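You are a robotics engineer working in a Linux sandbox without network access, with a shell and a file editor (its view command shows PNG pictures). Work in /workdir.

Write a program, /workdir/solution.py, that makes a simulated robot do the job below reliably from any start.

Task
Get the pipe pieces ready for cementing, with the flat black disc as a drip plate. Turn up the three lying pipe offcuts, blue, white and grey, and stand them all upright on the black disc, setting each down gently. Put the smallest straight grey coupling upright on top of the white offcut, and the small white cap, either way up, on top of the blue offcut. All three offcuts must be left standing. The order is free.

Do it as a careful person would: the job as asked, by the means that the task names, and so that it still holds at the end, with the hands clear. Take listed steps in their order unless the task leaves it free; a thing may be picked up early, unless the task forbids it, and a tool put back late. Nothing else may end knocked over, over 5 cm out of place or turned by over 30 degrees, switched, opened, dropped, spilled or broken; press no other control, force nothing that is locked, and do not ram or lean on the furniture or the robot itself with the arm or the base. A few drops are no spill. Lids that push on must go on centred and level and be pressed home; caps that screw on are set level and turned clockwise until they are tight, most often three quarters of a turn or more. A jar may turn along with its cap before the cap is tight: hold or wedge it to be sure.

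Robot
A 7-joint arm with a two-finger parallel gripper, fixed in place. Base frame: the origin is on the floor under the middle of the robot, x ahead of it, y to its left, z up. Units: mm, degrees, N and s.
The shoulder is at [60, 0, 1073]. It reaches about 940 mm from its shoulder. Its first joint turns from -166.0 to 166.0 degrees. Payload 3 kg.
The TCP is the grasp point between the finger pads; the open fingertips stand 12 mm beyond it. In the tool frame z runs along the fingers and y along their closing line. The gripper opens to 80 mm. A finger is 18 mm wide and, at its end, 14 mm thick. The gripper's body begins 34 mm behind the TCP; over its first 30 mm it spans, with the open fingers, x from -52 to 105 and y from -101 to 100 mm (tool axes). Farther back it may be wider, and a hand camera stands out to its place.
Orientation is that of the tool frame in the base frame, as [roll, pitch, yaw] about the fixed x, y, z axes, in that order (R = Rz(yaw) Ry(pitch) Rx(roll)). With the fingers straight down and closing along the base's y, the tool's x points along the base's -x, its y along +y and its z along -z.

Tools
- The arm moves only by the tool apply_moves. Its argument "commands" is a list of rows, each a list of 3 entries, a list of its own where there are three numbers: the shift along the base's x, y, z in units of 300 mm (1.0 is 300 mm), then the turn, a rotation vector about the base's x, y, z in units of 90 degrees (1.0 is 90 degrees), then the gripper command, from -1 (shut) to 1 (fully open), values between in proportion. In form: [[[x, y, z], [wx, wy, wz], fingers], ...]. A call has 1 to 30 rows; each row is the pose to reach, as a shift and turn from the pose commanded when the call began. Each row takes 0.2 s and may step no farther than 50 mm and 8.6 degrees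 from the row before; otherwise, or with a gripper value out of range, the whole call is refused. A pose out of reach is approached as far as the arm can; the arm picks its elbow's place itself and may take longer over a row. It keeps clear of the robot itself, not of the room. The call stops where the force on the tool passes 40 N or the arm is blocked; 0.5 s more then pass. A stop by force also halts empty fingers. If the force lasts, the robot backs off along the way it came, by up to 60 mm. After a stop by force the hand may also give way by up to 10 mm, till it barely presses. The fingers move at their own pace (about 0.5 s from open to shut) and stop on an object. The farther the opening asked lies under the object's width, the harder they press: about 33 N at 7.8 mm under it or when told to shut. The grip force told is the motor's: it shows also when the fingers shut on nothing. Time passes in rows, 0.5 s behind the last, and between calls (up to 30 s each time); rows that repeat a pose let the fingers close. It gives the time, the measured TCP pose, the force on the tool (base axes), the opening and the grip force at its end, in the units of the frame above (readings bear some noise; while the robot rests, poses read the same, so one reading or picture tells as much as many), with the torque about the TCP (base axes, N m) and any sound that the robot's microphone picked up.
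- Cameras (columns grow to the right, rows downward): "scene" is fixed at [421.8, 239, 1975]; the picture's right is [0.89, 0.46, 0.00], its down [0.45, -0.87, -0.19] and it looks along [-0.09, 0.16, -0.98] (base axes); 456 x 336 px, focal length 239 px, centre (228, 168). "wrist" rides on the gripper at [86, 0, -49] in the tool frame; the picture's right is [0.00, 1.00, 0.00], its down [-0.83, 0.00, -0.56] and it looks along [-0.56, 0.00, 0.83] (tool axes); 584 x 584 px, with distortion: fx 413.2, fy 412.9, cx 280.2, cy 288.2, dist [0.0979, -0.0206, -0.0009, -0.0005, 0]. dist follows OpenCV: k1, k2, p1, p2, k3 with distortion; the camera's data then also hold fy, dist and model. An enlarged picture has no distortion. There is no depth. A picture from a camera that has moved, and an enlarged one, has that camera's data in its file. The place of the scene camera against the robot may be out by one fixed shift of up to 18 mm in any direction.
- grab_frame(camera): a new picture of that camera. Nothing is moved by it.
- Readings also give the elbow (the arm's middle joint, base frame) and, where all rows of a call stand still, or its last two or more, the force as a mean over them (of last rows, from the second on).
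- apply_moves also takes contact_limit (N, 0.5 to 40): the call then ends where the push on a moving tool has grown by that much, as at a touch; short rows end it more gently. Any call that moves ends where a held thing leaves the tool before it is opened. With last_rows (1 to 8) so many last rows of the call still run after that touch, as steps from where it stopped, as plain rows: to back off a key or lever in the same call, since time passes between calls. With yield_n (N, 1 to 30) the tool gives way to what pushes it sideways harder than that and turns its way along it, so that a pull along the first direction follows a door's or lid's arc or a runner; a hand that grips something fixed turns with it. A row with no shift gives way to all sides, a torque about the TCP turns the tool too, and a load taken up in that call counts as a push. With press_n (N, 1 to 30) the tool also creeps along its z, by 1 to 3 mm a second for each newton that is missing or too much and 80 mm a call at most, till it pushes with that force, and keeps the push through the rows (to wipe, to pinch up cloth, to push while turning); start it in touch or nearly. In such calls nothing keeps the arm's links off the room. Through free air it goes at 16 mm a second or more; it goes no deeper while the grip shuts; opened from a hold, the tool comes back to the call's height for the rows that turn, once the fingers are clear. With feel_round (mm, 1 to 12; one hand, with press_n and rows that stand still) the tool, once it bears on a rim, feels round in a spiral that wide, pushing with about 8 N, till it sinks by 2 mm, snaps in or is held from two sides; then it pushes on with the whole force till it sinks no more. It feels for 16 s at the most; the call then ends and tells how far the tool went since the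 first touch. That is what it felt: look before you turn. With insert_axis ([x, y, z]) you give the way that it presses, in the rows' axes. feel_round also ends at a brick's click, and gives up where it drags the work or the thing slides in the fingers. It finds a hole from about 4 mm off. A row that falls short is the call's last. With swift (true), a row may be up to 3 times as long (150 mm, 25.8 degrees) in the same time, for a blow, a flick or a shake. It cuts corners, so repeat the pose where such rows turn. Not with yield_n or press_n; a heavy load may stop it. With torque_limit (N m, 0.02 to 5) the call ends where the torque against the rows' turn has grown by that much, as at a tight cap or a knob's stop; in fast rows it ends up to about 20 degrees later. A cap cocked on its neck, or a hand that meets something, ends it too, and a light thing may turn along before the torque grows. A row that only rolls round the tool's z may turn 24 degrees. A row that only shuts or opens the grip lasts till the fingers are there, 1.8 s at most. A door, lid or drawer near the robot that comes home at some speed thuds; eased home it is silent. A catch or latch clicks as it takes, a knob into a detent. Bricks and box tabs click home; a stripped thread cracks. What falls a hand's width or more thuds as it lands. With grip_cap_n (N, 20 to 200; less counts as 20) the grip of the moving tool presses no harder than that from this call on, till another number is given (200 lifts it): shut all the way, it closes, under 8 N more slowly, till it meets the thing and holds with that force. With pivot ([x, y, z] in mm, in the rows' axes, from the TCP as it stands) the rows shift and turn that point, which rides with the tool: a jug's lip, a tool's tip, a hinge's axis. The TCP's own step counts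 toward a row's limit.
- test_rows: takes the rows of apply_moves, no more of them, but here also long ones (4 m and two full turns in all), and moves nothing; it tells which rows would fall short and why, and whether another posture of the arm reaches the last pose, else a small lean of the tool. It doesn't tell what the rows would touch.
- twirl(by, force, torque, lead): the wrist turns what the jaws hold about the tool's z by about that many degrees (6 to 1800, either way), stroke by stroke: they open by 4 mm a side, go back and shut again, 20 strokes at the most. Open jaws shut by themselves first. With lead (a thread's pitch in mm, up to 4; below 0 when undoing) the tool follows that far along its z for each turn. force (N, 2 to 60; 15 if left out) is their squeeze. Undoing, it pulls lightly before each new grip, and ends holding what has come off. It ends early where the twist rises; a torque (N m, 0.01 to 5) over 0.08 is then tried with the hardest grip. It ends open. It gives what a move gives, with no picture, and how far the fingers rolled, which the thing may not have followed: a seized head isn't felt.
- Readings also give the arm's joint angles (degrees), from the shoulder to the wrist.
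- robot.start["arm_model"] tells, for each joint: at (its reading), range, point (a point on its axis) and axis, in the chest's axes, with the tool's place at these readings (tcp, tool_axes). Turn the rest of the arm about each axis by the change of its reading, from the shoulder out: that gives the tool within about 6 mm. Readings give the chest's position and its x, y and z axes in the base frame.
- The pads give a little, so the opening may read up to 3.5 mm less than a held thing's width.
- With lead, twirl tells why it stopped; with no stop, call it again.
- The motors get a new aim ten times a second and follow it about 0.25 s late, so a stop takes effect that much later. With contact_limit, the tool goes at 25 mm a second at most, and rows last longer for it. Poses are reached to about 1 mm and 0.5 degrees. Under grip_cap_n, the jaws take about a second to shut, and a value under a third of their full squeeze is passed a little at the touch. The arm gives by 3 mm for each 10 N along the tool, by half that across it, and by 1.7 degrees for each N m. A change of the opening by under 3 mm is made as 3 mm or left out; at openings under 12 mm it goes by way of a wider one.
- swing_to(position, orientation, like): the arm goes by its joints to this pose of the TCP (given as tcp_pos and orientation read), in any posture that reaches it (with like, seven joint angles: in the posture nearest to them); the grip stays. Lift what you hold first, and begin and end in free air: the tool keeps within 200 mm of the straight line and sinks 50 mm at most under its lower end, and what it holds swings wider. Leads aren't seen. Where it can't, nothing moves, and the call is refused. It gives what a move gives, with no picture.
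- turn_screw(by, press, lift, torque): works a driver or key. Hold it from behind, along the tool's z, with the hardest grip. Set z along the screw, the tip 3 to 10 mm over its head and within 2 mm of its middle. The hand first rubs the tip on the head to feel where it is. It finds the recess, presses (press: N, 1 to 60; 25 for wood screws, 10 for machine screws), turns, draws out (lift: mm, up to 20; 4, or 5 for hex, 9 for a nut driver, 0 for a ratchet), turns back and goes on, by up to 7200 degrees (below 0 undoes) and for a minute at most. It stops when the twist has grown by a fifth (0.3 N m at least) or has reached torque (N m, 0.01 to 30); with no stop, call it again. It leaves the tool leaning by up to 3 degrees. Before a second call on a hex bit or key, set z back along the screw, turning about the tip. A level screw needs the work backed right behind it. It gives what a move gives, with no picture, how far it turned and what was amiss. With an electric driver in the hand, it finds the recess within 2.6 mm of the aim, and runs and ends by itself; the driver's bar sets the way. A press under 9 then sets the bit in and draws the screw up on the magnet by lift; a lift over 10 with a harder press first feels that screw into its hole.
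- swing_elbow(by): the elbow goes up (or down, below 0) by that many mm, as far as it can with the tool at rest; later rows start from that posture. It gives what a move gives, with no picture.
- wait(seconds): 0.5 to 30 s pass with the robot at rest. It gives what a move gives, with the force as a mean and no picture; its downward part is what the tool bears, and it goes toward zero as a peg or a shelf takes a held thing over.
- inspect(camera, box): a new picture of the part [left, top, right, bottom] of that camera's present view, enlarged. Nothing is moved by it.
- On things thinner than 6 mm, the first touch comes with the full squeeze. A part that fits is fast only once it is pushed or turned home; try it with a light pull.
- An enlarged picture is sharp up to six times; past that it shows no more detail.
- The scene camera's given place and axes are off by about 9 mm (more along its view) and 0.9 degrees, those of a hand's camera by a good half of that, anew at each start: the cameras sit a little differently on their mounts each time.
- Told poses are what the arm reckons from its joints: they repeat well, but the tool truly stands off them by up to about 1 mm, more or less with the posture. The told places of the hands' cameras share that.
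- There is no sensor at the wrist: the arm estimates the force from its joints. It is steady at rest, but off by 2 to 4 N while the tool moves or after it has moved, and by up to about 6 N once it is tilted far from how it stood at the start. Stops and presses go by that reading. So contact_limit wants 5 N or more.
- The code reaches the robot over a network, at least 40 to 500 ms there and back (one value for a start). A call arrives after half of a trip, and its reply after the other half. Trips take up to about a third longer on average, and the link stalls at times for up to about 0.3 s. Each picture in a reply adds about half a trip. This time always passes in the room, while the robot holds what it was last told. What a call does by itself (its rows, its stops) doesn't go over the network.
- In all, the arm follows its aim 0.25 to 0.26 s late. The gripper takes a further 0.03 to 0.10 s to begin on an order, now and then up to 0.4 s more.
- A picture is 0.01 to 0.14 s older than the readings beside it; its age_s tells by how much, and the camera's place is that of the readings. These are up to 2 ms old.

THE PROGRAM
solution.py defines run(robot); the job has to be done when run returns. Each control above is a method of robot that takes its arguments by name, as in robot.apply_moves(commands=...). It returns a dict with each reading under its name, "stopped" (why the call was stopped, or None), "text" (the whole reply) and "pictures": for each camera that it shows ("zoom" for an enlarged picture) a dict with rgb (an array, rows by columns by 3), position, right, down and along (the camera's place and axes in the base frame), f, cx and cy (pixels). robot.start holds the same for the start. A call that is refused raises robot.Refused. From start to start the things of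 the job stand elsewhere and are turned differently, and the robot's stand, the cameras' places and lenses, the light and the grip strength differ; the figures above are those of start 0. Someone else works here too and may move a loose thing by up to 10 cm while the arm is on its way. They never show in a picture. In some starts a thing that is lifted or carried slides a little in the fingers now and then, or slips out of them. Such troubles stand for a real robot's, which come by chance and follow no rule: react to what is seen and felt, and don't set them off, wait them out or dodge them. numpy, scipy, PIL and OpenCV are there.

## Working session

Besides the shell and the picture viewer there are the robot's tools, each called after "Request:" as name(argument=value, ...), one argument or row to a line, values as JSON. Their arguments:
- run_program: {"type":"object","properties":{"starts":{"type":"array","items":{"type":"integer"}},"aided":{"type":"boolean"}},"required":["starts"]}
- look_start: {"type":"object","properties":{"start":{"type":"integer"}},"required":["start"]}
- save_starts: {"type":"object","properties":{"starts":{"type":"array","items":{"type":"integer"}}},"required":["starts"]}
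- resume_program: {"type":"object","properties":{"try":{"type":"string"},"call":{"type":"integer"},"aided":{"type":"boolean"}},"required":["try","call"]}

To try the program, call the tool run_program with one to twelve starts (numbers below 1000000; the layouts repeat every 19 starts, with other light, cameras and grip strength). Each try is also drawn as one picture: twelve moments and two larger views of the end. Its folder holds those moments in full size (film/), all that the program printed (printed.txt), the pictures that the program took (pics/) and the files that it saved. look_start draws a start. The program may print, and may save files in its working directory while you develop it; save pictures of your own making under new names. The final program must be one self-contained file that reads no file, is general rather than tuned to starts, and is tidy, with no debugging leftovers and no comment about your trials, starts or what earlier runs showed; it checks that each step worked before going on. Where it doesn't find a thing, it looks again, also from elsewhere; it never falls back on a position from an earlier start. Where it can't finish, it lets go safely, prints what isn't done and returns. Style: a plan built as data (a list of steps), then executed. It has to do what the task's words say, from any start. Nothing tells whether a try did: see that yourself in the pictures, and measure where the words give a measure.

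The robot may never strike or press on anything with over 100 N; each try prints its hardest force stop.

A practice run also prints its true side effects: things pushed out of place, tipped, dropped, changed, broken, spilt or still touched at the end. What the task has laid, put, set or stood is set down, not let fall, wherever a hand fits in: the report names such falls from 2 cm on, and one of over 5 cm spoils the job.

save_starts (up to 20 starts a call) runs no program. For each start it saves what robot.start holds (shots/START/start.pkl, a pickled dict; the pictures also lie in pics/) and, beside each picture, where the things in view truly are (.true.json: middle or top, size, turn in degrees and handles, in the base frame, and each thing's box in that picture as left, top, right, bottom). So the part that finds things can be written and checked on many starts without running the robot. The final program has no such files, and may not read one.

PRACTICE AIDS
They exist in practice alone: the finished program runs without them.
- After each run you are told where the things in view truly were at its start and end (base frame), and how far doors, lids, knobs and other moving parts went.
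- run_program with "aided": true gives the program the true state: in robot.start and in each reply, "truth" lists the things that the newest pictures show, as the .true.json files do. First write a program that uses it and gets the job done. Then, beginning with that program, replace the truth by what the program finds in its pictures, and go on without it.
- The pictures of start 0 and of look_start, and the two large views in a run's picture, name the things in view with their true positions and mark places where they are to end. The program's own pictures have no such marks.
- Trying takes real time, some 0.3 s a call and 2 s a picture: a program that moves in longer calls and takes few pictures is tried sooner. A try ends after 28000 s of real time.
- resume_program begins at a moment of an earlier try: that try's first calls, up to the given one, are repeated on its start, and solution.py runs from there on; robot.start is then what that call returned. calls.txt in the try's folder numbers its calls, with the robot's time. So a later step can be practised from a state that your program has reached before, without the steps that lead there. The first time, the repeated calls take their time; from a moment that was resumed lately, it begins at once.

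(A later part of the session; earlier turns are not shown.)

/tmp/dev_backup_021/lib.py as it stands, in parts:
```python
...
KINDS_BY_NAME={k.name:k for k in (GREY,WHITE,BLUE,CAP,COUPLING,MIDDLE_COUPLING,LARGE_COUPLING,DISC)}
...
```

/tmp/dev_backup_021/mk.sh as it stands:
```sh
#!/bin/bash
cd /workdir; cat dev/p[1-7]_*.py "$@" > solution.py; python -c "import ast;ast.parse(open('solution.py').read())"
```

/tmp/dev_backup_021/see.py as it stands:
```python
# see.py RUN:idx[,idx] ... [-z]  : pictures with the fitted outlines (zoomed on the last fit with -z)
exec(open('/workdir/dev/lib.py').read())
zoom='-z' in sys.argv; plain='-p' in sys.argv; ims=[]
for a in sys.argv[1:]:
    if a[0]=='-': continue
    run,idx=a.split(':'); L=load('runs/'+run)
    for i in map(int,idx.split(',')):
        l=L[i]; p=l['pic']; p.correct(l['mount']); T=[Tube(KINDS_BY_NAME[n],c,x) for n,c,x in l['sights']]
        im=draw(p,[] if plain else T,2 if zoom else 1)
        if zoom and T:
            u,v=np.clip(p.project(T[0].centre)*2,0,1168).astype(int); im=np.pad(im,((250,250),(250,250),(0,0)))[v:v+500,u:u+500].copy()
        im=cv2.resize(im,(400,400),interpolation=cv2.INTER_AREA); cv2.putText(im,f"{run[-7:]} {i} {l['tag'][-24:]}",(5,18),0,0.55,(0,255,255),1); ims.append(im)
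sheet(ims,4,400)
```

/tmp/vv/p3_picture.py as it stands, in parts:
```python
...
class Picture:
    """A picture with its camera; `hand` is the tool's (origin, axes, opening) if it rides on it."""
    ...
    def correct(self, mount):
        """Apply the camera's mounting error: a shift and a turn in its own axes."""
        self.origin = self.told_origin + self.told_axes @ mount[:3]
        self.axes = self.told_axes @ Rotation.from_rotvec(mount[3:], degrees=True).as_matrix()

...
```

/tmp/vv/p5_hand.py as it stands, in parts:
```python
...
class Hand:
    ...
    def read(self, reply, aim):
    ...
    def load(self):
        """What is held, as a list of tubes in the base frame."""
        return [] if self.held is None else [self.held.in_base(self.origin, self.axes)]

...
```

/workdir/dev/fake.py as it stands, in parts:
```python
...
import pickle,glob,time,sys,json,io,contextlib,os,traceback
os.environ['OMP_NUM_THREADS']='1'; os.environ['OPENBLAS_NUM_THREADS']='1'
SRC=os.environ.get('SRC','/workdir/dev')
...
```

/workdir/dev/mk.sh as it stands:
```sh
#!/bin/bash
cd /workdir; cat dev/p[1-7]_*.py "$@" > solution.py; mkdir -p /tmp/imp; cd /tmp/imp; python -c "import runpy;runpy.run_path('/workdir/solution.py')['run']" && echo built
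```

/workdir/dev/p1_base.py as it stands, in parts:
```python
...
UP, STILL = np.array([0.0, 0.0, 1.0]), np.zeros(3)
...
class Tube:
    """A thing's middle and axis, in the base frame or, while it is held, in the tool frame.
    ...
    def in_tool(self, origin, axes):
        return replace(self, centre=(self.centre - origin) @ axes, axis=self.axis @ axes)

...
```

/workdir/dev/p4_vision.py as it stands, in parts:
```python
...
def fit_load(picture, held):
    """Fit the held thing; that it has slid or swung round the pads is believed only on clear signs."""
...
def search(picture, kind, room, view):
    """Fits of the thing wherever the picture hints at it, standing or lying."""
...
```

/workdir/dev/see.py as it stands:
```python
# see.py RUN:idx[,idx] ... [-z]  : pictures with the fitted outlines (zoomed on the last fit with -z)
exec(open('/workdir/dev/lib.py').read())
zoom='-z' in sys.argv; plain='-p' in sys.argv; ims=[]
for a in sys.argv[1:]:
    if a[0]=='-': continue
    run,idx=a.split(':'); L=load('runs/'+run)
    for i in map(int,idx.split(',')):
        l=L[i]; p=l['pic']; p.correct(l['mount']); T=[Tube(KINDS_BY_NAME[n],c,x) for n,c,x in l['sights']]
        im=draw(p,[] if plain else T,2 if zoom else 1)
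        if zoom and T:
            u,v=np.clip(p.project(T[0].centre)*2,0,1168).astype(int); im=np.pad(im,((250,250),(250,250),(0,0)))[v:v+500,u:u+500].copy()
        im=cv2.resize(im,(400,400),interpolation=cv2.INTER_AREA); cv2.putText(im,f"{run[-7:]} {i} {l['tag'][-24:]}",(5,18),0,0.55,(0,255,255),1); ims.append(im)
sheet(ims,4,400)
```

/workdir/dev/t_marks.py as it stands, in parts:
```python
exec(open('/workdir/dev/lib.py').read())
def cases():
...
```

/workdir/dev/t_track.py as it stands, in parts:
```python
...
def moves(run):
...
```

```bash
cd /workdir; (python dev/fake.py 100 6 & python dev/fake.py 106 6; wait) | cut -c1-200; dev/mk.sh dev/spy.py
```

```text
106 OK   calls 205 tests 37 swings 1 minj6 11 cpu 15 [] ['slip grey offcut', 'moved black disc'] {}
100 OK   calls 220 tests 35 swings 0 minj6 19 cpu 18 [] ['moved grey offcut', 'slip white offcut'] {'found no clear way.': 1}
101 OK   calls 162 tests 28 swings 0 minj6 27 cpu 10 [] [] {}
107 OK   calls 200 tests 47 swings 0 minj6 39 cpu 22 [] ['moved white offcut', 'rake'] {'the arm fell short of a pose.': 1}
108 OK   calls 161 tests 29 swings 0 minj6 1 cpu 13 [] ['moved grey offcut'] {}
109 OK   calls 178 tests 30 swings 2 minj6 21 cpu 11 [] [] {}
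102 OK   calls 248 tests 43 swings 0 minj6 11 cpu 39 [] ['moved smallest coupling', 'rake', 'rake', 'rake'] {}
110 OK   calls 157 tests 28 swings 0 minj6 17 cpu 11 [] [] {}
103 OK   calls 158 tests 29 swings 0 minj6 22 cpu 12 [] ['moved white cap'] {}
104 OK   calls 177 tests 32 swings 0 minj6 24 cpu 12 [] ['moved grey offcut'] {}
111 OK   calls 200 tests 37 swings 1 minj6 15 cpu 21 [] ['moved smallest coupling', 'rake'] {}
105 OK   calls 584 tests 87 swings 1 minj6 8 cpu 76 [] ['slip smallest coupling', 'slip blue offcut', 'slip blue offcut'] {'found no clear way.': 2}
built
```

Request:
run_program(
  starts=[430,434,424,426,418,432],
  aided=true,
)

```text
start 430: the program ran to its end; ended at 398 s after 254 calls; force stops 0; side effects: none; picture: runs/036_start430/film.png
truly, at the start (base frame, mm): pipe offcut middle [510.0, -110.0, 875.0], turned -90.0 degrees; reactor disc middle [684.0, -300.0, 863.0], turned 41.0 degrees; pipe coupling middle [581.0, 350.0, 884.0], turned 178.0 degrees; pipe offcut middle [520.0, -280.0, 875.0], turned -90.0 degrees; pipe offcut middle [495.0, -450.0, 875.0], turned -90.0 degrees; end cap middle [425.0, 19.0, 868.0], turned 79.0 degrees
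truly, at the end (base frame, mm): pipe offcut middle [681.0, -256.0, 917.0], turned -67.0 degrees; reactor disc middle [684.0, -300.0, 863.0], turned 41.0 degrees; pipe coupling middle [681.0, -257.0, 987.0], turned 33.0 degrees; pipe offcut middle [710.0, -313.0, 907.0], turned -10.0 degrees; pipe offcut middle [645.0, -323.0, 932.0], turned 0.0 degrees; end cap middle [647.0, -323.0, 1005.0], turned 93.0 degrees; thread tape middle [875.0, -320.0, 1212.0], turned -64.0 degrees; small parts bin middle [875.0, -320.0, 1230.0], turned 180.0 degrees; flare nut middle [875.0, -210.0, 1214.0], turned 56.0 degrees; small parts bin middle [875.0, -210.0, 1230.0], turned 180.0 degrees; cable gland middle [875.0, -100.0, 1219.0], turned 123.0 degrees; small parts bin middle [875.0, -100.0, 1230.0], turned 180.0 degrees
Trying again: the smallest coupling has moved.
robot time 398.0 pictures 49

start 434: the program ran to its end; ended at 1039 s after 596 calls; force stops 0; side effects: coupling tipped; picture: runs/036_start434/film.png
truly, at the start (base frame, mm): pipe offcut middle [438.0, 212.0, 875.0], turned -45.0 degrees; reactor disc middle [719.0, 296.0, 863.0], turned -94.0 degrees; pipe coupling middle [163.0, 588.0, 884.0], turned -136.0 degrees; pipe offcut middle [566.0, 99.0, 875.0], turned -45.0 degrees; pipe offcut middle [668.0, -39.0, 875.0], turned -45.0 degrees; end cap middle [544.0, -30.0, 868.0], turned 58.0 degrees; small parts bin middle [689.0, 477.0, 1230.0], turned -135.0 degrees; small parts bin middle [534.0, 633.0, 1200.0], turned -135.0 degrees; thread tape middle [534.0, 633.0, 1182.0], turned 169.0 degrees; pipe elbow middle [382.0, 517.0, 883.0], turned -122.0 degrees; small parts bin middle [767.0, 400.0, 1230.0], turned -135.0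 degrees; parts tray middle [283.0, 523.0, 915.0], turned -132.0 degrees; small parts bin middle [456.0, 711.0, 1200.0], turned -135.0 degrees; flare nut middle [456.0, 711.0, 1184.0], turned -155.0 degrees; pipe coupling middle [220.0, 545.0, 892.0], turned -131.0 degrees; pipe elbow middle [318.0, 584.0, 880.0], turned -138.0 degrees
truly, at the end (base frame, mm): pipe offcut middle [683.0, 321.0, 917.0], turned -18.0 degrees; reactor disc middle [719.0, 296.0, 863.0], turned -94.0 degrees; pipe coupling middle [744.0, 435.0, 875.0], turned -70.0 degrees; pipe offcut middle [746.0, 308.0, 907.0], turned 24.0 degrees; pipe offcut middle [713.0, 254.0, 932.0], turned 36.0 degrees; end cap middle [715.0, 255.0, 1005.0], turned -8.0 degrees; small parts bin middle [767.0, 400.0, 1230.0], turned -135.0 degrees; small parts bin middle [689.0, 477.0, 1230.0], turned -135.0 degrees
Trying again: the smallest coupling is no longer in the fingers.
Trying again: the smallest coupling is no longer in the fingers.
Trying again: the smallest coupling has moved.
Trying again: the smallest coupling is no longer in the fingers.
Trying again: the smallest coupling is no longer in the fingers.
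Trying again: found no way to take the smallest coupling.
The print on the smallest coupling does not show, so its way up is a guess.
Trying again: found no way to take the smallest coupling.
Trying again: found no way to take the smallest coupling.
Trying again: found no way to take the smallest coupling.
Trying again: found no way to take the smallest coupling.
Not done: the smallest coupling is not seen standing on the white offcut.
robot time 1038.6 pictures 106

start 424: the program ran to its end; ended at 466 s after 241 calls; force stops 0; side effects: none; picture: runs/036_start424/film.png
truly, at the start (base frame, mm): pipe offcut middle [474.0, 247.0, 875.0], turned -45.0 degrees; reactor disc middle [692.0, 298.0, 863.0], turned 99.0 degrees; pipe coupling middle [198.0, 623.0, 884.0], turned -136.0 degrees; pipe offcut middle [601.0, 134.0, 875.0], turned -45.0 degrees; pipe offcut middle [704.0, -4.0, 875.0], turned -45.0 degrees; end cap middle [521.0, 76.0, 868.0], turned 74.0 degrees
truly, at the end (base frame, mm): pipe offcut middle [653.0, 325.0, 917.0], turned -1.0 degrees; reactor disc middle [692.0, 298.0, 863.0], turned 99.0 degrees; pipe coupling middle [655.0, 324.0, 987.0], turned 137.0 degrees; pipe offcut middle [718.0, 312.0, 907.0], turned 40.0 degrees; pipe offcut middle [688.0, 254.0, 932.0], turned -129.0 degrees; end cap middle [688.0, 255.0, 1005.0], turned 12.0 degrees; flare nut middle [803.0, 435.0, 1214.0], turned 101.0 degrees; small parts bin middle [803.0, 435.0, 1230.0], turned -135.0 degrees; thread tape middle [880.0, 357.0, 1212.0], turned -19.0 degrees; small parts bin middle [880.0, 357.0, 1230.0], turned -135.0 degrees; cable gland middle [725.0, 513.0, 1219.0], turned 168.0 degrees; small parts bin middle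 [725.0, 513.0, 1230.0], turned -135.0 degrees; thread tape middle [569.0, 668.0, 1182.0], turned 169.0 degrees; small parts bin middle [569.0, 668.0, 1200.0], turned -135.0 degrees
robot time 465.0 pictures 44

start 426: the program ran to its end; ended at 472 s after 290 calls; force stops 0; side effects: none; picture: runs/036_start426/film.png
truly, at the start (base frame, mm): pipe offcut middle [509.0, 283.0, 875.0], turned -45.0 degrees; reactor disc middle [824.0, 199.0, 863.0], turned 44.0 degrees; pipe coupling middle [233.0, 659.0, 884.0], turned -136.0 degrees; pipe offcut middle [636.0, 170.0, 875.0], turned -45.0 degrees; pipe offcut middle [739.0, 32.0, 875.0], turned -45.0 degrees; end cap middle [550.0, 124.0, 868.0], turned -113.0 degrees
truly, at the end (base frame, mm): pipe offcut middle [792.0, 230.0, 917.0], turned -29.0 degrees; reactor disc middle [824.0, 199.0, 863.0], turned 44.0 degrees; pipe coupling middle [792.0, 228.0, 987.0], turned 128.0 degrees; pipe offcut middle [854.0, 207.0, 907.0], turned -1.0 degrees; pipe offcut middle [810.0, 154.0, 932.0], turned -39.0 degrees; end cap middle [811.0, 155.0, 1005.0], turned 154.0 degrees; thread tape middle [916.0, 392.0, 1212.0], turned -19.0 degrees; small parts bin middle [916.0, 392.0, 1230.0], turned -135.0 degrees; flare nut middle [838.0, 470.0, 1214.0], turned 101.0 degrees; small parts bin middle [838.0, 470.0, 1230.0], turned -135.0 degrees
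robot time 472.2 pictures 54

start 418: the program ran to its end; ended at 378 s after 252 calls; force stops 0; side effects: none; picture: runs/036_start418/film.png
truly, at the start (base frame, mm): pipe offcut middle [474.0, 318.0, 875.0], turned -45.0 degrees; reactor disc middle [699.0, 397.0, 863.0], turned 31.0 degrees; pipe coupling middle [198.0, 694.0, 884.0], turned -136.0 degrees; pipe offcut middle [601.0, 205.0, 875.0], turned -45.0 degrees; pipe offcut middle [704.0, 67.0, 875.0], turned -45.0 degrees; end cap middle [650.0, 91.0, 868.0], turned 6.0 degrees; parts tray middle [318.0, 629.0, 915.0], turned -132.0 degrees
truly, at the end (base frame, mm): pipe offcut middle [660.0, 418.0, 917.0], turned -10.0 degrees; reactor disc middle [699.0, 397.0, 863.0], turned 31.0 degrees; pipe coupling middle [662.0, 417.0, 987.0], turned 105.0 degrees; pipe offcut middle [724.0, 414.0, 907.0], turned 31.0 degrees; pipe offcut middle [699.0, 356.0, 932.0], turned 26.0 degrees; end cap middle [700.0, 358.0, 1005.0], turned -79.0 degrees; thread tape middle [880.0, 428.0, 1212.0], turned -19.0 degrees; small parts bin middle [880.0, 428.0, 1230.0], turned -135.0 degrees; flare nut middle [802.0, 506.0, 1214.0], turned 101.0 degrees; small parts bin middle [802.0, 506.0, 1230.0], turned -135.0 degrees; cable gland middle [725.0, 584.0, 1219.0], turned 168.0 degrees; small parts bin middle [725.0, 584.0, 1230.0], turned -135.0 degrees
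Trying again: the blue offcut is no longer in the fingers.
robot time 378.0 pictures 48

start 432: the program ran to its end; ended at 703 s after 490 calls; force stops 0; side effects: coupling tipped; picture: runs/036_start432/film.png
truly, at the start (base frame, mm): pipe offcut middle [297.0, 354.0, 875.0], turned -45.0 degrees; reactor disc middle [757.0, 322.0, 863.0], turned -133.0 degrees; pipe coupling middle [21.0, 729.0, 884.0], turned -136.0 degrees; pipe offcut middle [424.0, 240.0, 875.0], turned -45.0 degrees; pipe offcut middle [527.0, 103.0, 875.0], turned -45.0 degrees; end cap middle [488.0, 325.0, 868.0], turned -153.0 degrees; thread tape middle [704.0, 463.0, 1212.0], turned -19.0 degrees; small parts bin middle [704.0, 463.0, 1230.0], turned -135.0 degrees
truly, at the end (base frame, mm): pipe offcut middle [719.0, 354.0, 917.0], turned 164.0 degrees; reactor disc middle [757.0, 328.0, 863.0], turned -132.0 degrees; pipe coupling middle [432.0, 689.0, 875.0], turned 167.0 degrees; pipe offcut middle [784.0, 342.0, 907.0], turned 11.0 degrees; pipe offcut middle [750.0, 284.0, 932.0], turned -19.0 degrees; end cap middle [751.0, 285.0, 1005.0], turned 70.0 degrees; thread tape middle [704.0, 463.0, 1212.0], turned -19.0 degrees; small parts bin middle [704.0, 463.0, 1230.0], turned -135.0 degrees; flare nut middle [626.0, 541.0, 1214.0], turned 101.0 degrees; small parts bin middle [626.0, 541.0, 1230.0], turned -135.0 degrees
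Trying again: the white offcut is no longer in the fingers.
Trying again: the white offcut is no longer in the fingers.
Trying again: the white offcut is no longer in the fingers.
Trying again: the blue offcut is no longer in the fingers.
Trying again: the arm fell short of a pose.
Trying again: the arm fell short of a pose.
Trying again: the arm fell short of a pose.
Trying again: the smallest coupling is no longer in the fingers.
Trying again: found no way to take the smallest coupling.
Trying again: found no way to take the smallest coupling.
Trying again: found no way to take the smallest coupling.
The print on the smallest coupling does not show, so its way up is a guess.
Trying again: found no way to take the smallest coupling.
Trying again: found no way to take the smallest coupling.
Trying again: found no way to take the smallest coupling.
Trying again: found no way to take the smallest coupling.
Trying again: found no way to take the smallest coupling.
Trying again: found no way to take the smallest coupling.
Trying again: found no way to take the smallest coupling.
Trying again: found no way to take the smallest coupling.
Trying again: the white cap is no longer in the fingers.
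Not done: the smallest coupling is not seen standing on the white offcut.
robot time 702.7 pictures 88
```

```bash
cd /workdir; for s in 434 432; do echo == $s; grep -E "^> .* (pick|set_down|put_aside|let_go) *.*|TRUTH|TROUBLE|GRIP \(|RAKE|WAY|ROOM|left the tool" runs/036_start$s/moves.txt | awk '/coupling|WAY|ROOM/{p=1} p' | sed 's/smallest //; s/depth=[^,]*, //; s/array//; s/np.float64//g' | cut -c1-150 | uniq | awk -v s=$s '{ if (s==434 || NR==1 || NR>18) print }' | head -64; done
```

```text
== 434
  ROOM Bench(yaw=(44.900000000000006), front=(330.0), top=860.0, doubt=10.0) Tray(centre=([282.53747744, 522.89160512, 860.        ]), yaw=(47.9833340
  GRIP (Grip(lean=42, opening=46.0, askew=False), ([580., 113., 877.,  45., -48.,   0.]))
> 116.5 pick grey offcut
> 135.5 set_down black disc
  GRIP (Grip(lean=42, opening=46.0, askew=False), ([460., 233., 877.,  45., -48.,   0.]))
> 188.5 pick white offcut
> 210.1 set_down black disc
  GRIP (Grip(lean=42, opening=46.0, askew=False), ([700.,  -8., 877.,  45., -48.,   0.]))
> 253.4 pick blue offcut
> 271.2 set_down black disc
  WAY 1 [0. 0. 1.] {'tilt': 0, 'yaw': -136.0}
  GRIP (Grip(lean=-30, opening=36.0, askew=False), ([164., 588., 902.,  -3., -30.,   0.]))
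> 318.8 pick coupling
> 340.1 set_down white offcut
     353.5 13 [619.9, 184.2, 1035.6] [179.8, -29.8, 102.4] [-1.5, -3.0, -0.8] 0.0 [11, 10, -1, 113, 34, 63, 70] stopped in row 13: the held thing left
  TROUBLE the coupling is no longer in the fingers
  WAY 0 [0. 0. 1.] {'tilt': 0, 'yaw': 167.0}
  WAY 1 [0. 0. 1.] {'tilt': 0, 'yaw': 167.0}
  GRIP (Grip(lean=-38, opening=42.0, askew=False), ([610., 196., 888., -70., -38.,   0.]))
> 415.3 pick coupling
     434.7 4 [609.0, 195.6, 912.8] [-179.9, -38.0, 109.6] [-0.3, -3.7, -0.4] 0.0 [-4, 23, 16, 115, 39, 56, 55] stopped in row 4: the held thing left t
  TROUBLE the coupling is no longer in the fingers
  TRUTH moved coupling [641.0, 234.0, 875.0] -> [624.0, 236.0, 875.0] 92
  WAY 0 [0.03 1.   0.  ] {'tilt': 92, 'yaw': 164.0}
  TRUTH moved coupling [624.0, 236.0, 875.0] -> [579.0, 321.0, 875.0] 88
  WAY 0 [0.03 1.   0.  ] {'tilt': 88, 'yaw': -168.0}
  GRIP (Grip(lean=38, opening=37.0, askew=False), ([625., 224., 877., -92., -52.,   0.]))
> 476.2 pick coupling
> 500.3 pick coupling/find smallest coupling
  WAY 0 [-0.11  0.99  0.  ] {'tilt': 88, 'yaw': -168.0}
  TROUBLE the coupling has moved
  WAY 0 [-0.11  0.99  0.  ] {'tilt': 88, 'yaw': -168.0}
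  WAY 1 [-0.11  0.99  0.  ] {'tilt': 88, 'yaw': -168.0}
  GRIP (Grip(lean=90, opening=42.0, askew=False), ([579., 329., 874.,  96.,   0.,   0.]))
  GRIP (Grip(lean=-25, opening=46.0, askew=False), ([684., 322., 947., 185., -25.,   0.]))
> 532.6 pick white offcut
> 563.6 put_aside
> 563.6 put_aside/set_down
  WAY 1 [-0.12  0.99  0.  ] {'tilt': 88, 'yaw': -168.0}
  GRIP (Grip(lean=90, opening=42.0, askew=False), ([579., 329., 874.,  97.,   0.,   0.]))
> 606.3 pick coupling
> 623.1 put_aside
> 623.1 put_aside/set_down
  WAY 1 [0.88 0.47 0.  ] {'tilt': 88, 'yaw': 123.0}
  GRIP (Grip(lean=35, opening=46.0, askew=False), ([643., 107., 940., 168.,  35.,   0.]))
> 661.2 pick white offcut
> 681.0 set_down black disc
  WAY 1 [0.88 0.48 0.  ] {'tilt': 88, 'yaw': 123.0}
  GRIP (Grip(lean=58, opening=42.0, askew=False), ([508., 250., 877.,  29., -32.,   0.]))
> 725.2 pick coupling
> 740.4 set_down white offcut
  TROUBLE the coupling is no longer in the fingers
     746.4 5 [468.6, 209.5, 904.2] [-179.9, -32.0, -151.9] [-0.8, -1.8, 0.8] 0.0 [16, 18, 12, 120, -4, 75, 2] stopped in row 1: the held thing left th
  WAY 0 [0.89 0.46 0.  ] {'tilt': 88, 'yaw': 121.0}
  WAY 0 [0.9  0.45 0.  ] {'tilt': 88, 'yaw': 121.0}
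  GRIP (Grip(lean=42, opening=36.0, askew=False), ([491., 224., 877.,  26., -48.,   0.]))
> 777.3 pick coupling
> 795.3 put_aside
> 795.3 put_aside/set_down
  WAY 0 [0. 0. 1.] {'tilt': 0, 'yaw': -7.0}
  WAY 1 [0. 0. 1.] {'tilt': 0, 'yaw': -7.0}
  GRIP (Grip(lean=-38, opening=42.0, askew=False), ([469., 216., 888.,  43., -38.,   0.]))
> 848.2 pick coupling
> 864.4 set_down white offcut
== 432
  ROOM Bench(yaw=(45.2), front=(332.0), top=860.0, doubt=10.0) Tray(centre=([141.57860992, 664.90898149, 860.        ]), yaw=(47.95294376727047), doub
  GRIP (Grip(lean=42, opening=46.0, askew=False), ([421., 254., 877.,  44., -48.,   0.]))
> 273.8 pick white offcut
> 290.7 set_down black disc
  GRIP (Grip(lean=42, opening=46.0, askew=False), ([558., 135., 877.,  45., -48.,   0.]))
> 325.9 pick blue offcut
> 337.9 set_down black disc
     350.0 5 [727.4, 217.7, 1010.0] [-180.0, 41.7, -68.0] [0.4, 1.0, 2.3] 0.0 [7, 37, 1, 77, 40, 80, -116] stopped in row 1: the held thing left the t
  TROUBLE the blue offcut is no longer in the fingers
  GRIP (Grip(lean=35, opening=46.0, askew=False), ([724., 213., 970., 108.,  35.,   0.]))
> 382.3 pick blue offcut
> 400.7 set_down black disc
  TRUTH moved black disc [757.0, 322.0, 863.0] -> [757.0, 328.0, 863.0] 0
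  TRUTH moved grey offcut [784.0, 336.0, 907.0] -> [784.0, 341.0, 907.0] 178
  TROUBLE the arm fell short of a pose
> 415.0 set_down black disc
  TROUBLE the arm fell short of a pose
> 425.6 set_down black disc
  TROUBLE the arm fell short of a pose
> 439.6 set_down black disc
  WAY 1 [0. 0. 1.] {'tilt': 0, 'yaw': -136.0}
  GRIP (Grip(lean=25, opening=37.0, askew=False), ([ 21., 730., 895., 168.,  25.,   0.]))
> 488.0 pick coupling
> 507.6 set_down white offcut
     517.5 18 [445.7, 469.9, 1033.1] [179.9, 27.9, -102.1] [0.0, -1.9, -0.3] 0.0 [52, 4, -2, 127, 30, 27, -52] stopped in row 6: the held thing left t
  TROUBLE the coupling is no longer in the fingers
  TRUTH moved coupling [502.0, 643.0, 885.0] -> [432.0, 689.0, 875.0] 88
  WAY 0 [0.31 0.95 0.  ] {'tilt': 88, 'yaw': 167.0}
  TROUBLE found no way to take the coupling
  WAY 0 [0.33 0.94 0.  ] {'tilt': 88, 'yaw': 167.0}
  TROUBLE found no way to take the coupling
  WAY 0 [0.3  0.95 0.  ] {'tilt': 88, 'yaw': 167.0}
  TROUBLE found no way to take the coupling
  WAY 0 [0.32 0.95 0.  ] {'tilt': 88, 'yaw': 167.0}
  TROUBLE found no way to take the coupling
  WAY 1 [0.33 0.94 0.  ] {'tilt': 88, 'yaw': 167.0}
  TROUBLE found no way to take the coupling
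  WAY 1 [0.3  0.96 0.  ] {'tilt': 88, 'yaw': 167.0}
  TROUBLE found no way to take the coupling
  WAY 1 [0.3  0.95 0.  ] {'tilt': 88, 'yaw': 167.0}
  TROUBLE found no way to take the coupling
  WAY 1 [0.33 0.94 0.  ] {'tilt': 88, 'yaw': 167.0}
  TROUBLE found no way to take the coupling
  WAY 1 [0.31 0.95 0.  ] {'tilt': 88, 'yaw': 167.0}
  TROUBLE found no way to take the coupling
  WAY 1 [0.32 0.95 0.  ] {'tilt': 88, 'yaw': 167.0}
  TROUBLE found no way to take the coupling
  WAY 1 [0.31 0.95 0.  ] {'tilt': 88, 'yaw': 167.0}
  TROUBLE found no way to take the coupling
  GRIP (Grip(lean=-38, opening=48.0, askew=False), ([488., 325., 877.,  97., -38.,   0.]))
> 625.6 pick white cap
> 639.4 set_down blue offcut
     645.9 19 [499.1, 230.6, 975.3] [179.8, -35.8, -124.7] [-0.5, -0.8, -1.2] 0.0 [42, 18, -10, 108, -10, 88, -20] stopped in row 11: the held thing l
  TROUBLE the white cap is no longer in the fingers
  GRIP (Grip(lean=-38, opening=48.0, askew=False), ([500., 242., 877.,  14., -38.,   0.]))
> 657.0 pick white cap
> 669.7 set_down blue offcut
```

```bash
cd /workdir; grep -n "864.4 set_down" runs/036_start434/moves.txt; awk '/> 848.2 pick/{p=1} p' runs/036_start434/moves.txt | head -30 | cut -c1-220; echo; awk '/> 400.7 set_down/{p=1} p' runs/036_start432/moves.txt | head -36 | cut -c1-200; echo;  awk '/> 507.6 set_down/{p=1} p' runs/036_start432/moves.txt | head -10 | cut -c1-200
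```

```text
546:> 864.4 set_down white offcut
> 848.2 pick smallest coupling
     850.4 2 [473.2, 199.6, 953.0] [179.9, 13.8, -77.4] [-0.1, -0.9, -2.1] 42.1 [10, -5, 13, 145, 23, 40, -98]  
     854.7 15 [469.7, 215.4, 953.2] [179.8, -37.8, -137.0] [-2.8, -2.5, -2.2] 42.1 [12, 18, 20, 113, -12, 88, -5]  
  PIC 88 pick smallest coupling
  SIGHT smallest coupling loose YES s=0.62 e=0.55 sh=1.00 col=True shift=[0.4 0.1 0. ] err [-0.2 -0.3 -0.5] tilt 0/0
     858.3 4 [469.7, 215.2, 933.2] [-179.8, -38.0, -137.4] [-1.1, -2.5, 0.0] 42.1 [12, 19, 20, 114, -12, 86, -4]  
     861.2 10 [469.9, 216.5, 887.8] [-179.8, -38.0, -137.4] [-3.8, -2.2, 0.4] 42.1 [13, 24, 19, 115, -14, 81, -3]  
     862.7 2 [469.8, 216.5, 887.8] [-179.8, -38.0, -137.4] [-3.7, -2.2, 0.4] 30.6 [13, 24, 19, 115, -14, 81, -3]  
     864.4 4 [469.8, 215.3, 913.0] [179.5, -38.3, -137.0] [-2.7, -2.1, -2.8] 30.6 [12, 22, 20, 114, -13, 84, -4]  
> 864.4 set_down white offcut
  PIC 89 set_down white offcut
  LOAD smallest coupling s=0.55 change=[-1.   1.3  0.1] 0.0 err [ 0.1 -0.7 -0.9] tilt 0/0
     868.5 3 [466.9, 212.1, 912.8] [179.5, -38.2, -137.0] [-0.8, 0.4, -2.5] 30.6 [12, 21, 20, 115, -13, 84, -4]  
     870.0 3 [466.3, 211.5, 928.6] [179.5, -38.3, -137.0] [-2.2, -2.7, -2.6] 30.6 [12, 19, 20, 115, -12, 86, -5]  
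     874.0 16 [528.3, 250.6, 976.9] [-179.9, -38.1, -77.3] [-2.2, -0.7, -1.5] 30.6 [16, 15, 25, 116, -41, 76, -42]  
     876.5 16 [558.3, 267.9, 1001.3] [-180.0, -38.3, -48.3] [-3.7, -1.4, -0.3] 0.0 [13, 9, 26, 122, -51, 60, -62] stopped in row 8: the held thing left the tool; the commanded pose is now the measured one [('heard', 'thu
  TROUBLE the smallest coupling is no longer in the fingers
> 876.5 recover
> 876.5 find white offcut
  TRUTH moved smallest coupling [713.0, 422.0, 887.0] -> [744.0, 435.0, 875.0] 88
     878.9 4 [508.6, 218.0, 1001.1] [-179.9, -38.3, -48.5] [-2.1, -0.9, -1.9] 0.0 [11, -3, 25, 136, -48, 54, -63]  
     880.4 3 [508.1, 218.5, 1016.8] [-179.9, -38.3, -48.5] [-0.9, -3.2, -2.5] 0.0 [12, -5, 24, 136, -46, 55, -66]  
     884.6 16 [600.9, 222.5, 1137.3] [-179.8, 1.8, -122.2] [-1.2, -1.1, -1.7] 0.0 [5, 4, 17, 105, 0, 70, -35]  
     886.1 3 [599.8, 221.3, 1122.4] [179.8, 2.0, -122.7] [-0.5, -1.7, 1.8] 0.0 [5, 4, 17, 107, 0, 68, -35]  
     887.7 4 [649.5, 271.3, 1122.7] [179.9, 2.3, -122.7] [-1.6, -3.9, -0.3] 0.0 [8, 16, 18, 91, -4, 72, -30]  
     889.4 2 [649.2, 271.3, 1122.6] [179.9, 2.4, -122.7] [-1.4, -3.4, -1.7] 80.0 [8, 16, 18, 91, -4, 72, -30]  
  PIC 90 find white offcut
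  SIGHT smallest coupling strict no s=0.15 e=0.11 sh=1.00 col=None shift=[ 6.  -0.3  0. ] err [-180.7 -168.3   -1.7] tilt 90/88
  SIGHT white offcut strict YES s=0.59 e=0.45 sh=1.00 col=True shift=[ 2.2 -1.8  0. ] err [ 1.3 -0.8  0. ] tilt 0/178
> 890.9 find smallest coupling

> 400.7 set_down black disc
  PIC 46 set_down black disc
  LOAD blue offcut s=0.84 change=[ 0.2 -0.   0.3] 0.0 err [-0.5 -0.1 -0.4] tilt 0/180
     404.2 5 [756.9, 230.4, 994.4] [179.8, 34.9, -83.4] [0.5, -0.3, 1.5] 30.2 [4, 37, 9, 80, 33, 64, -100]  
  PIC 47 set_down black disc
  SIGHT black disc loose YES s=0.71 e=0.61 sh=0.66 col=True shift=[-0.3  1.3  0. ] err [-0.7  1.   0.5] tilt 0/0
  LOAD blue offcut s=0.65 change=[ 0.2  0.6 -0.1] 0.0 err [ 0.1  2.8 23.5] tilt 0/179
  TRUTH moved black disc [757.0, 322.0, 863.0] -> [757.0, 328.0, 863.0] 0
  TRUTH moved grey offcut [784.0, 336.0, 907.0] -> [784.0, 341.0, 907.0] 178
     407.7 6 [752.1, 276.3, 992.4] [-179.9, 34.8, -83.2] [-0.6, -2.1, 3.4] 29.6 [7, 38, 10, 80, 32, 61, -97]  
     408.9 3 [752.1, 277.4, 991.9] [179.9, 35.5, -83.3] [-0.5, -1.7, 6.0] 29.6 [7, 38, 11, 79, 33, 62, -98]  
  PIC 48 set_down black disc
  LOAD blue offcut s=0.83 change=[  8.   -1.  -14.4] 18.4 err [-0.8  8.8 26.3] tilt 18/160
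     413.2 10 [750.1, 282.7, 989.4] [-178.9, 54.0, -82.3] [-0.6, 6.7, 24.8] 29.6 [-2, 41, 19, 81, 48, 63, -110]  
  TROUBLE the arm fell short of a pose
> 413.2 recover
     415.0 6 [755.4, 234.1, 993.5] [179.8, 54.1, -83.5] [-1.3, 0.6, 5.0] 29.6 [-6, 40, 18, 82, 47, 67, -111]  
> 415.0 set_down black disc
  PIC 49 set_down black disc
  LOAD blue offcut s=0.76 change=[-0.4 -0.1 -1.4] 1.1 err [-0.9  3.3 27.3] tilt 1/174
     418.8 6 [766.9, 235.3, 993.1] [179.4, 54.9, -68.9] [-3.7, -0.5, 14.1] 29.6 [-4, 54, 18, 58, 38, 86, -111]  
  PIC 50 set_down black disc
  SIGHT black disc loose YES s=0.66 e=0.65 sh=0.34 col=True shift=[1.  5.1 0. ] err [0.4 0.1 0.5] tilt 0/0
  LOAD blue offcut s=0.77 change=[ 0.4  0.5 -0.8] 0.0 err [-1.   2.4 27. ] tilt 0/175
     422.6 7 [750.6, 286.7, 981.9] [-179.9, 54.3, -68.4] [-3.7, 0.2, 8.0] 29.8 [-1, 52, 19, 64, 39, 80, -111]  
     423.8 3 [751.8, 283.8, 982.6] [-179.3, 55.2, -67.4] [-0.8, 0.8, 3.6] 29.8 [-2, 52, 20, 63, 39, 80, -112]  
  TROUBLE the arm fell short of a pose
> 423.8 recover
     425.6 6 [768.6, 241.7, 998.0] [-179.5, 55.4, -67.6] [-1.0, 0.9, 0.6] 29.8 [-4, 55, 19, 56, 38, 86, -111]  
> 425.6 set_down black disc
  PIC 51 set_down black disc
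  LOAD blue offcut s=0.44 change=[-0.4 -1.   0. ] 0.0 err [-7.5 26.4 18.6] tilt 1/151
     430.0 9 [744.9, 239.4, 988.3] [-179.8, 54.5, -97.5] [0.2, -0.3, 0.6] 29.8 [-4, 33, 18, 95, 59, 51, -111]  
  PIC 52 set_down black disc
  SIGHT black disc loose YES s=0.62 e=0.62 sh=0.51 col=True shift=[-0.7  0.6  0. ] err [-0.3  0.7  0.5] tilt 0/0
  LOAD blue offcut s=0.40 change=[-0.1 -0.2  0.1] 0.0 err [ 6.6 27.1 18.1] tilt 0/150

> 507.6 set_down white offcut
  PIC 61 set_down white offcut
  LOAD smallest coupling s=0.55 change=[0.6 1.  0. ] 4.3 err [ 0.7  0.2 -0.6] tilt 4/0
     511.4 7 [20.7, 729.1, 1034.3] [-179.9, 24.9, -11.7] [-1.4, 1.0, 0.3] 29.6 [77, 33, 14, 81, 19, 64, -88]  
     515.8 18 [351.1, 527.3, 1033.5] [-179.8, 27.2, -82.2] [-1.4, -0.2, 0.8] 29.1 [57, 4, 2, 126, 32, 32, -63]  
     517.5 18 [445.7, 469.9, 1033.1] [179.9, 27.9, -102.1] [0.0, -1.9, -0.3] 0.0 [52, 4, -2, 127, 30, 27, -52] stopped in row 6: the held thing left the tool; the commanded pose is now the measured on
  TROUBLE the smallest coupling is no longer in the fingers
> 517.5 recover
> 517.5 find white cap
  TRUTH moved smallest coupling [502.0, 643.0, 885.0] -> [432.0, 689.0, 875.0] 88
```

```bash
cd /workdir; cat > dev/t_drops.py <<'EOF'
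import re,glob,pickle,numpy as np,sys
out=[]
for d in sorted(glob.glob('/workdir/runs/0*')):
    try: T=open(d+'/moves.txt').read().splitlines(); L=pickle.load(open(d+'/log.pkl','rb'))
    except Exception: continue
    for i,l in enumerate(T):
        m=re.match(r'  TROUBLE the (.*) is no longer',l)
        if not m or 'TROUBLE' in T[i-1] or not L: continue
        name=m[1]; p=re.search(r'\[(.*?)\]',T[i-1]); 
        if not p: continue
        tcp=np.array(p[1].split(','),float)
        nxt=[x for x in T[i:] if re.match(r'  SIGHT '+name+' strict YES',x) or x.startswith('  PIC')]
        k=next((j for j,x in enumerate(nxt) if 'SIGHT' in x),None)
        if k is None: print(d[-14:],name,'never seen again'); continue
        n=int([x for x in nxt[:k] if 'PIC' in x][-1].split()[1]); t=L[n]['truth'].get(name)
        if not t: continue
        b=L[n]['room']['bench']; h=np.array([np.cos(np.radians(b['yaw'])),np.sin(np.radians(b['yaw']))]); c=np.array(t['centre'][:2]); v=np.array([-h[1],h[0]])
        out.append((name,tcp[2]-860,f"{d[-14:]:>14} {name:18} tcp h {tcp[2]-860:4.0f} depth {tcp[:2]@h-b['front']:4.0f} -> moved {np.linalg.norm(c-tcp[:2]):4.0f} (dd {(c-tcp[:2])@h:4.0f}, da {(c-tcp[:2])@v:4.0f}) depth {c@h-b['front']:4.0f} tilt {t['tilt']}"))
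for o in sorted(out): print(o[2])
EOF
python dev/t_drops.py; python dev/see.py 036_start432:46,47,48,49
```

```text
s/036_start418 blue offcut        tcp h   47 depth  164 -> moved   44 (dd  -44, da   -5) depth  120 tilt 90
uns/012_start2 blue offcut        tcp h  105 depth  147 -> moved   56 (dd  -48, da   29) depth   99 tilt 90
ns/020_start13 blue offcut        tcp h  122 depth   56 -> moved   49 (dd   48, da    7) depth  104 tilt 90
s/036_start432 blue offcut        tcp h  150 depth  335 -> moved    5 (dd   -5, da   -2) depth  330 tilt 180
ns/019_start11 grey offcut        tcp h   52 depth  280 -> moved   20 (dd   19, da   -5) depth  299 tilt 90
uns/012_start2 grey offcut        tcp h  129 depth  333 -> moved   18 (dd    5, da  -18) depth  338 tilt 90
ns/019_start11 grey offcut        tcp h  136 depth  260 -> moved   41 (dd   40, da  -12) depth  300 tilt 90
s/036_start434 smallest coupling  tcp h   45 depth  150 -> moved    8 (dd    8, da   -1) depth  158 tilt 88
s/036_start434 smallest coupling  tcp h   53 depth  239 -> moved   43 (dd   39, da   18) depth  279 tilt 92
s/035_start413 smallest coupling  tcp h   77 depth  290 -> moved  131 (dd   66, da -113) depth  356 tilt 92
s/031_start309 smallest coupling  tcp h   80 depth  163 -> moved   95 (dd   30, da   91) depth  192 tilt 92
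uns/012_start2 smallest coupling  tcp h  131 depth  188 -> moved   94 (dd   93, da   15) depth  281 tilt 180
s/036_start434 smallest coupling  tcp h  141 depth  255 -> moved  250 (dd  249, da  -13) depth  504 tilt 88
s/036_start432 smallest coupling  tcp h  173 depth  315 -> moved  220 (dd  146, da  164) depth  461 tilt 88
s/036_start434 smallest coupling  tcp h  176 depth  239 -> moved   16 (dd    2, da   16) depth  241 tilt 0
s/030_start300 smallest coupling  tcp h  298 depth   98 -> moved  289 (dd  182, da -224) depth  279 tilt 0
s/034_start401 white cap          tcp h   58 depth   82 -> moved   22 (dd  -22, da    3) depth   61 tilt 0
uns/012_start2 white cap          tcp h   97 depth  186 -> moved   19 (dd  -19, da    3) depth  168 tilt 0
s/036_start432 white cap          tcp h  115 depth  183 -> moved   10 (dd    8, da    7) depth  191 tilt 0
uns/012_start2 white cap          tcp h  171 depth  378 -> moved    2 (dd    1, da   -2) depth  379 tilt 0
s/034_start401 white offcut       tcp h   44 depth  149 -> moved   32 (dd  -32, da    0) depth  117 tilt 90
s/036_start432 white offcut       tcp h   45 depth  185 -> moved   32 (dd  -32, da    0) depth  152 tilt 90
ns/019_start11 white offcut       tcp h   45 depth  149 -> moved   30 (dd  -30, da   -0) depth  119 tilt 90
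s/035_start413 white offcut       tcp h   45 depth  277 -> moved   31 (dd   27, da  -15) depth  304 tilt 90
s/035_start413 white offcut       tcp h   45 depth  149 -> moved   31 (dd  -30, da    6) depth  118 tilt 90
s/036_start432 white offcut       tcp h   54 depth  122 -> moved   48 (dd   -7, da  -47) depth  115 tilt 90
s/034_start401 white offcut       tcp h   74 depth  250 -> moved   17 (dd    5, da   17) depth  255 tilt 90
ns/012_start12 white offcut       tcp h  119 depth  149 -> moved   45 (dd   33, da  -31) depth  182 tilt 90
s/036_start432 white offcut       tcp h  122 depth  154 -> moved   23 (dd   -1, da   23) depth  153 tilt 90
uns/012_start0 white offcut       tcp h  123 depth  268 -> moved   87 (dd   -7, da   87) depth  261 tilt 90
ns/020_start13 white offcut       tcp h  124 depth  306 -> moved   35 (dd  -24, da   26) depth  282 tilt 180
s/034_start401 white offcut       tcp h  146 depth  332 -> moved   44 (dd   36, da   25) depth  368 tilt 95
s/035_start413 white offcut       tcp h  148 depth  378 -> moved   88 (dd  -75, da   45) depth  303 tilt 90
ns/012_start12 white offcut       tcp h  236 depth  158 -> moved   86 (dd   48, da  -71) depth  207 tilt 90
```

View /workdir/pics/sheet.png

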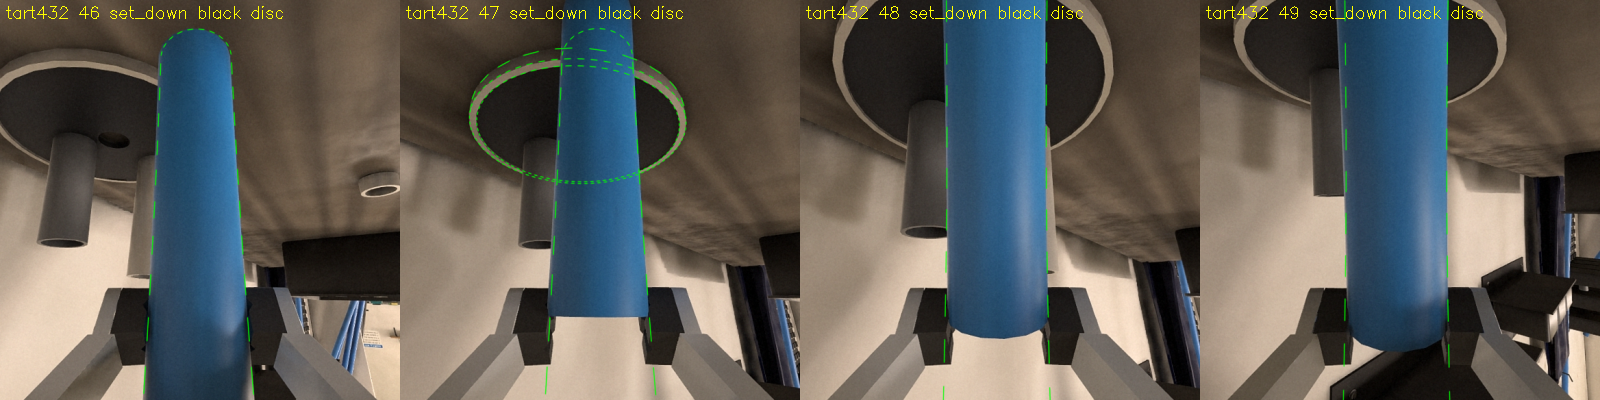

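```bash
cd /workdir
cat dev/t_load2.py; grep -h "  LOAD" runs/0*/moves.txt | python -c "
import sys,re,numpy as np
C=[];E=[]
for l in sys.stdin:
    m=re.search(r'change=\[(.*?)\] ([\d.]+) err \[(.*?)\]',l)
    if m:
        c=np.array(m[1].split(),float); e=np.array(m[3].split(),float); C.append(np.linalg.norm(c)); E.append(np.linalg.norm(e))
        if np.linalg.norm(c)>5 or np.linalg.norm(e)>5: print(l.rstrip()[:120])
print(len(C))
"
```

```text
exec(open('dev/lib.py').read())
ims=[]
for run,idx in (('runs/010_start0',(22,24,29)),('runs/010_start1',(10,23)),('runs/010_start2',(30,31,37,46))):
    L=calibrated(run)
    for i in idx:
        l=L[i]; p=l['pic']; k=KINDS_BY_NAME[l['held'][0]]; held=Tube(k,*l['held'][1:]); o,ax,_=p.hand
        im=draw(p,[held.in_base(o,ax)],1); im[p.open_view==0,2]//=2; ims.append(im)
sheet(ims,3,584)
  LOAD smallest coupling s=0.50 change=[ 3.8 -0.2 13.5] 2.4 err [ 2.4 -1.  -1.5] tilt 2/0
  LOAD grey offcut s=0.51 change=[-8.2  0.3  4.3] 8.0 err [0.4 1.4 6.3] tilt 81/91
  LOAD smallest coupling s=0.15 change=[  3.8  -0.5 -19.2] 0.1 err [ 1.5 -2.4 19.2] tilt 0/0
  LOAD white offcut s=0.74 change=[-3.6  0.1 -6.9] 2.2 err [-0.2  0.8  0.7] tilt 2/178
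  LOAD white offcut s=0.47 change=[ 5.9  1.7 20.6] 5.7 err [-2.4  2.6 -0.3] tilt 7/178
  LOAD white offcut s=0.60 change=[13.8  0.1 11.4] 0.0 err [-0.6 -0.2  0.5] tilt 0/179
  LOAD blue offcut s=0.79 change=[-1.9 -1.1 -0.2] 0.0 err [ 3.2  1.  -6.1] tilt 0/179
  LOAD blue offcut s=0.78 change=[-0.4 -0.1 -0.5] 0.0 err [ 2.9  0.4 -5. ] tilt 0/178
  LOAD blue offcut s=0.79 change=[0.2 0.1 0.3] 0.0 err [ 3.   1.  -5.6] tilt 0/178
  LOAD smallest coupling s=0.64 change=[-0.1 -0.2  5.1] 1.0 err [1.2 0.5 0.6] tilt 1/1
  LOAD blue offcut s=0.65 change=[ 0.2  0.6 -0.1] 0.0 err [ 0.1  2.8 23.5] tilt 0/179
  LOAD blue offcut s=0.83 change=[  8.   -1.  -14.4] 18.4 err [-0.8  8.8 26.3] tilt 18/160
  LOAD blue offcut s=0.76 change=[-0.4 -0.1 -1.4] 1.1 err [-0.9  3.3 27.3] tilt 1/174
  LOAD blue offcut s=0.77 change=[ 0.4  0.5 -0.8] 0.0 err [-1.   2.4 27. ] tilt 0/175
  LOAD blue offcut s=0.44 change=[-0.4 -1.   0. ] 0.0 err [-7.5 26.4 18.6] tilt 1/151
  LOAD blue offcut s=0.40 change=[-0.1 -0.2  0.1] 0.0 err [ 6.6 27.1 18.1] tilt 0/150
  LOAD blue offcut s=0.37 change=[1.  0.1 0.5] 0.0 err [ 7.  26.7 16.9] tilt 0/150
  LOAD blue offcut s=0.40 change=[ 0.3 -0.2  0.2] 0.0 err [ 6.6 28.  17.3] tilt 0/149
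  LOAD blue offcut s=0.48 change=[20.9  1.5 -7.8] 19.9 err [7.8 7.1 4.4] tilt 20/148
  LOAD blue offcut s=0.63 change=[ 3.4  1.1 -6.6] 13.3 err [1.1 0.4 5.9] tilt 13/168
  LOAD white offcut s=0.53 change=[-9.2  0.5 15.8] 0.0 err [ 1.  -0.1 -0.9] tilt 0/179
913
```

```bash
cd /workdir; cat > dev/t_slide_set.py <<'EOF'
exec(open('/workdir/dev/lib.py').read())
import re
rng=np.random.default_rng(0); S=[]
for d in sorted(glob.glob('/workdir/runs/0*')):
    if int(d.split('/')[-1][:3])<12: continue
    try: T=open(d+'/moves.txt').read().splitlines(); L=pickle.load(open(d+'/log.pkl','rb'))
    except Exception: continue
    n=None; done=set(); slid=set()
    for l in T:
        if l.startswith('  PIC'): n=int(l.split()[1])
        m=re.match(r'  LOAD (.*) s=([\d.]+) change=\[(.*?)\] ([\d.]+) err \[(.*?)\] tilt (\d+)/(\d+)',l)
        if not m or n in done or not L[n]['held']: continue
        done.add(n); e=np.array(m[5].split(),float); c=np.linalg.norm(np.array(m[3].split(),float)); x=L[n]; kind=KINDS_BY_NAME[m[1]]
        ax=Rotation.from_euler('xyz',x['last']['orientation'],degrees=True).as_matrix(); o=np.array(x['last']['tcp_pos'])
        fit=[s for s in x['sights'] if s[0]==m[1]]
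        if not fit or float(m[2])<0.2: continue
        real=c>5 or np.linalg.norm(e)>5
        if real: slid.add(kind)
        if not real and (np.linalg.norm(e)>2.6 or rng.random()>(0.6 if kind in slid else 0.16)): continue
        ref=Tube(kind,fit[0][1]-e*real,fit[0][2]).in_tool(o,ax)
        S.append(dict(name=f'{d[-12:]}:{n}',kind=m[1],data=x['data'],hand=(o,ax,x['last']['grip_width']),mount=x['mount'],ref=(ref.centre,ref.axis),prior=x['held'][1:],real=real))
pickle.dump(S,open('/tmp/slide.pkl','wb')); print(len(S),sum(s['real'] for s in S),Counter(s['kind'] for s in S))
EOF
python dev/t_slide_set.py
cat > dev/t_slide.py <<'EOF'
"""python dev/t_slide.py [variant.py]: load fits with the prior put off by made-up slides"""
import os; os.environ['OMP_NUM_THREADS']=os.environ['OPENBLAS_NUM_THREADS']='1'
exec(open('/workdir/dev/lib.py').read()); cv2.setNumThreads(1)
for f in sys.argv[1:]: exec(open(f).read())
S=pickle.load(open('/tmp/slide.pkl','rb')); rng=np.random.default_rng(1); R={}; t0=time.process_time(); bad=[]
for s in S:
    p=Picture(s['data'],s['hand']); p.correct(s['mount']); k=KINDS_BY_NAME[s['kind']]; ref=Tube(k,*s['ref'])
    def err(prior):
        f=fit_load(p,prior); t=f.tube if f.support>0.4 else prior
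        return np.linalg.norm(t.centre-ref.centre) if s['real'] else max(np.linalg.norm(t.foot-ref.foot),np.linalg.norm(t.centre-ref.centre))
    if s['real']: R.setdefault('real',[]).append((s['name'][-7:],round(err(Tube(k,*s['prior'])),1))); continue
    e=err(replace(ref,centre=ref.centre+rng.normal(size=3)*(.7,.5,.7))); R.setdefault(('none',k.name),[]).append(e)
    if e>3: bad.append((s['name'],round(e,1)))
    down=-(s['hand'][1].T@UP); a=rng.uniform(5,min(26,0.55*k.length)); rot=Rotation.from_rotvec([0,rng.choice([0,0,1])*rng.uniform(-15,15),0],degrees=True)
    way=ref.axis*(np.sign(ref.axis@down) if abs(ref.axis@down)>.3 else np.sign(ref.axis@ref.centre))
    R.setdefault(('slid',k.name),[]).append(err(Tube(k,rot.apply(ref.centre-a*way),rot.apply(ref.axis))))
print('real',' '.join(f'{a}={b}' for a,b in R.pop('real')))
for tag in ('none','slid'): print(tag,'|'.join(f" {k[1].split()[-(k[1][0] not in 'bg' and 'offcut' not in k[1])]} n{len(v)} med {np.median(v):.1f} >3:{(np.array(v)>3).sum()} >6:{(np.array(v)>6).sum()} " for k,v in sorted(R.items()) if k[0]==tag))
print('bad none',bad,'cpu',round(time.process_time()-t0))
EOF
python dev/t_slide.py
```

```text
130 20 Counter({'smallest coupling': 34, 'white offcut': 31, 'blue offcut': 27, 'white cap': 20, 'grey offcut': 18})
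real art2:46=3.0 rt11:11=6.5 t300:27=1.1 t300:28=3.6 t309:17=0.8 t309:23=7.0 t309:24=5.8 t309:25=6.4 t391:32=1.4 t432:47=23.7 t432:48=27.7 t432:49=27.5 t432:50=27.1 t432:51=33.2 t432:52=33.3 t432:53=33.1 t432:54=33.6 t432:55=11.4 t432:56=6.0 t434:56=1.3
none  blue n14 med 0.4 >3:0 >6:0 | grey n17 med 0.2 >3:0 >6:0 | coupling n32 med 0.2 >3:0 >6:0 | cap n20 med 0.4 >3:0 >6:0 | white n27 med 0.4 >3:0 >6:0 
slid  blue n14 med 9.0 >3:12 >6:10 | grey n17 med 1.3 >3:8 >6:7 | coupling n32 med 1.6 >3:10 >6:7 | cap n20 med 0.7 >3:0 >6:0 | white n27 med 1.3 >3:5 >6:1 
bad none [] cpu 46
```

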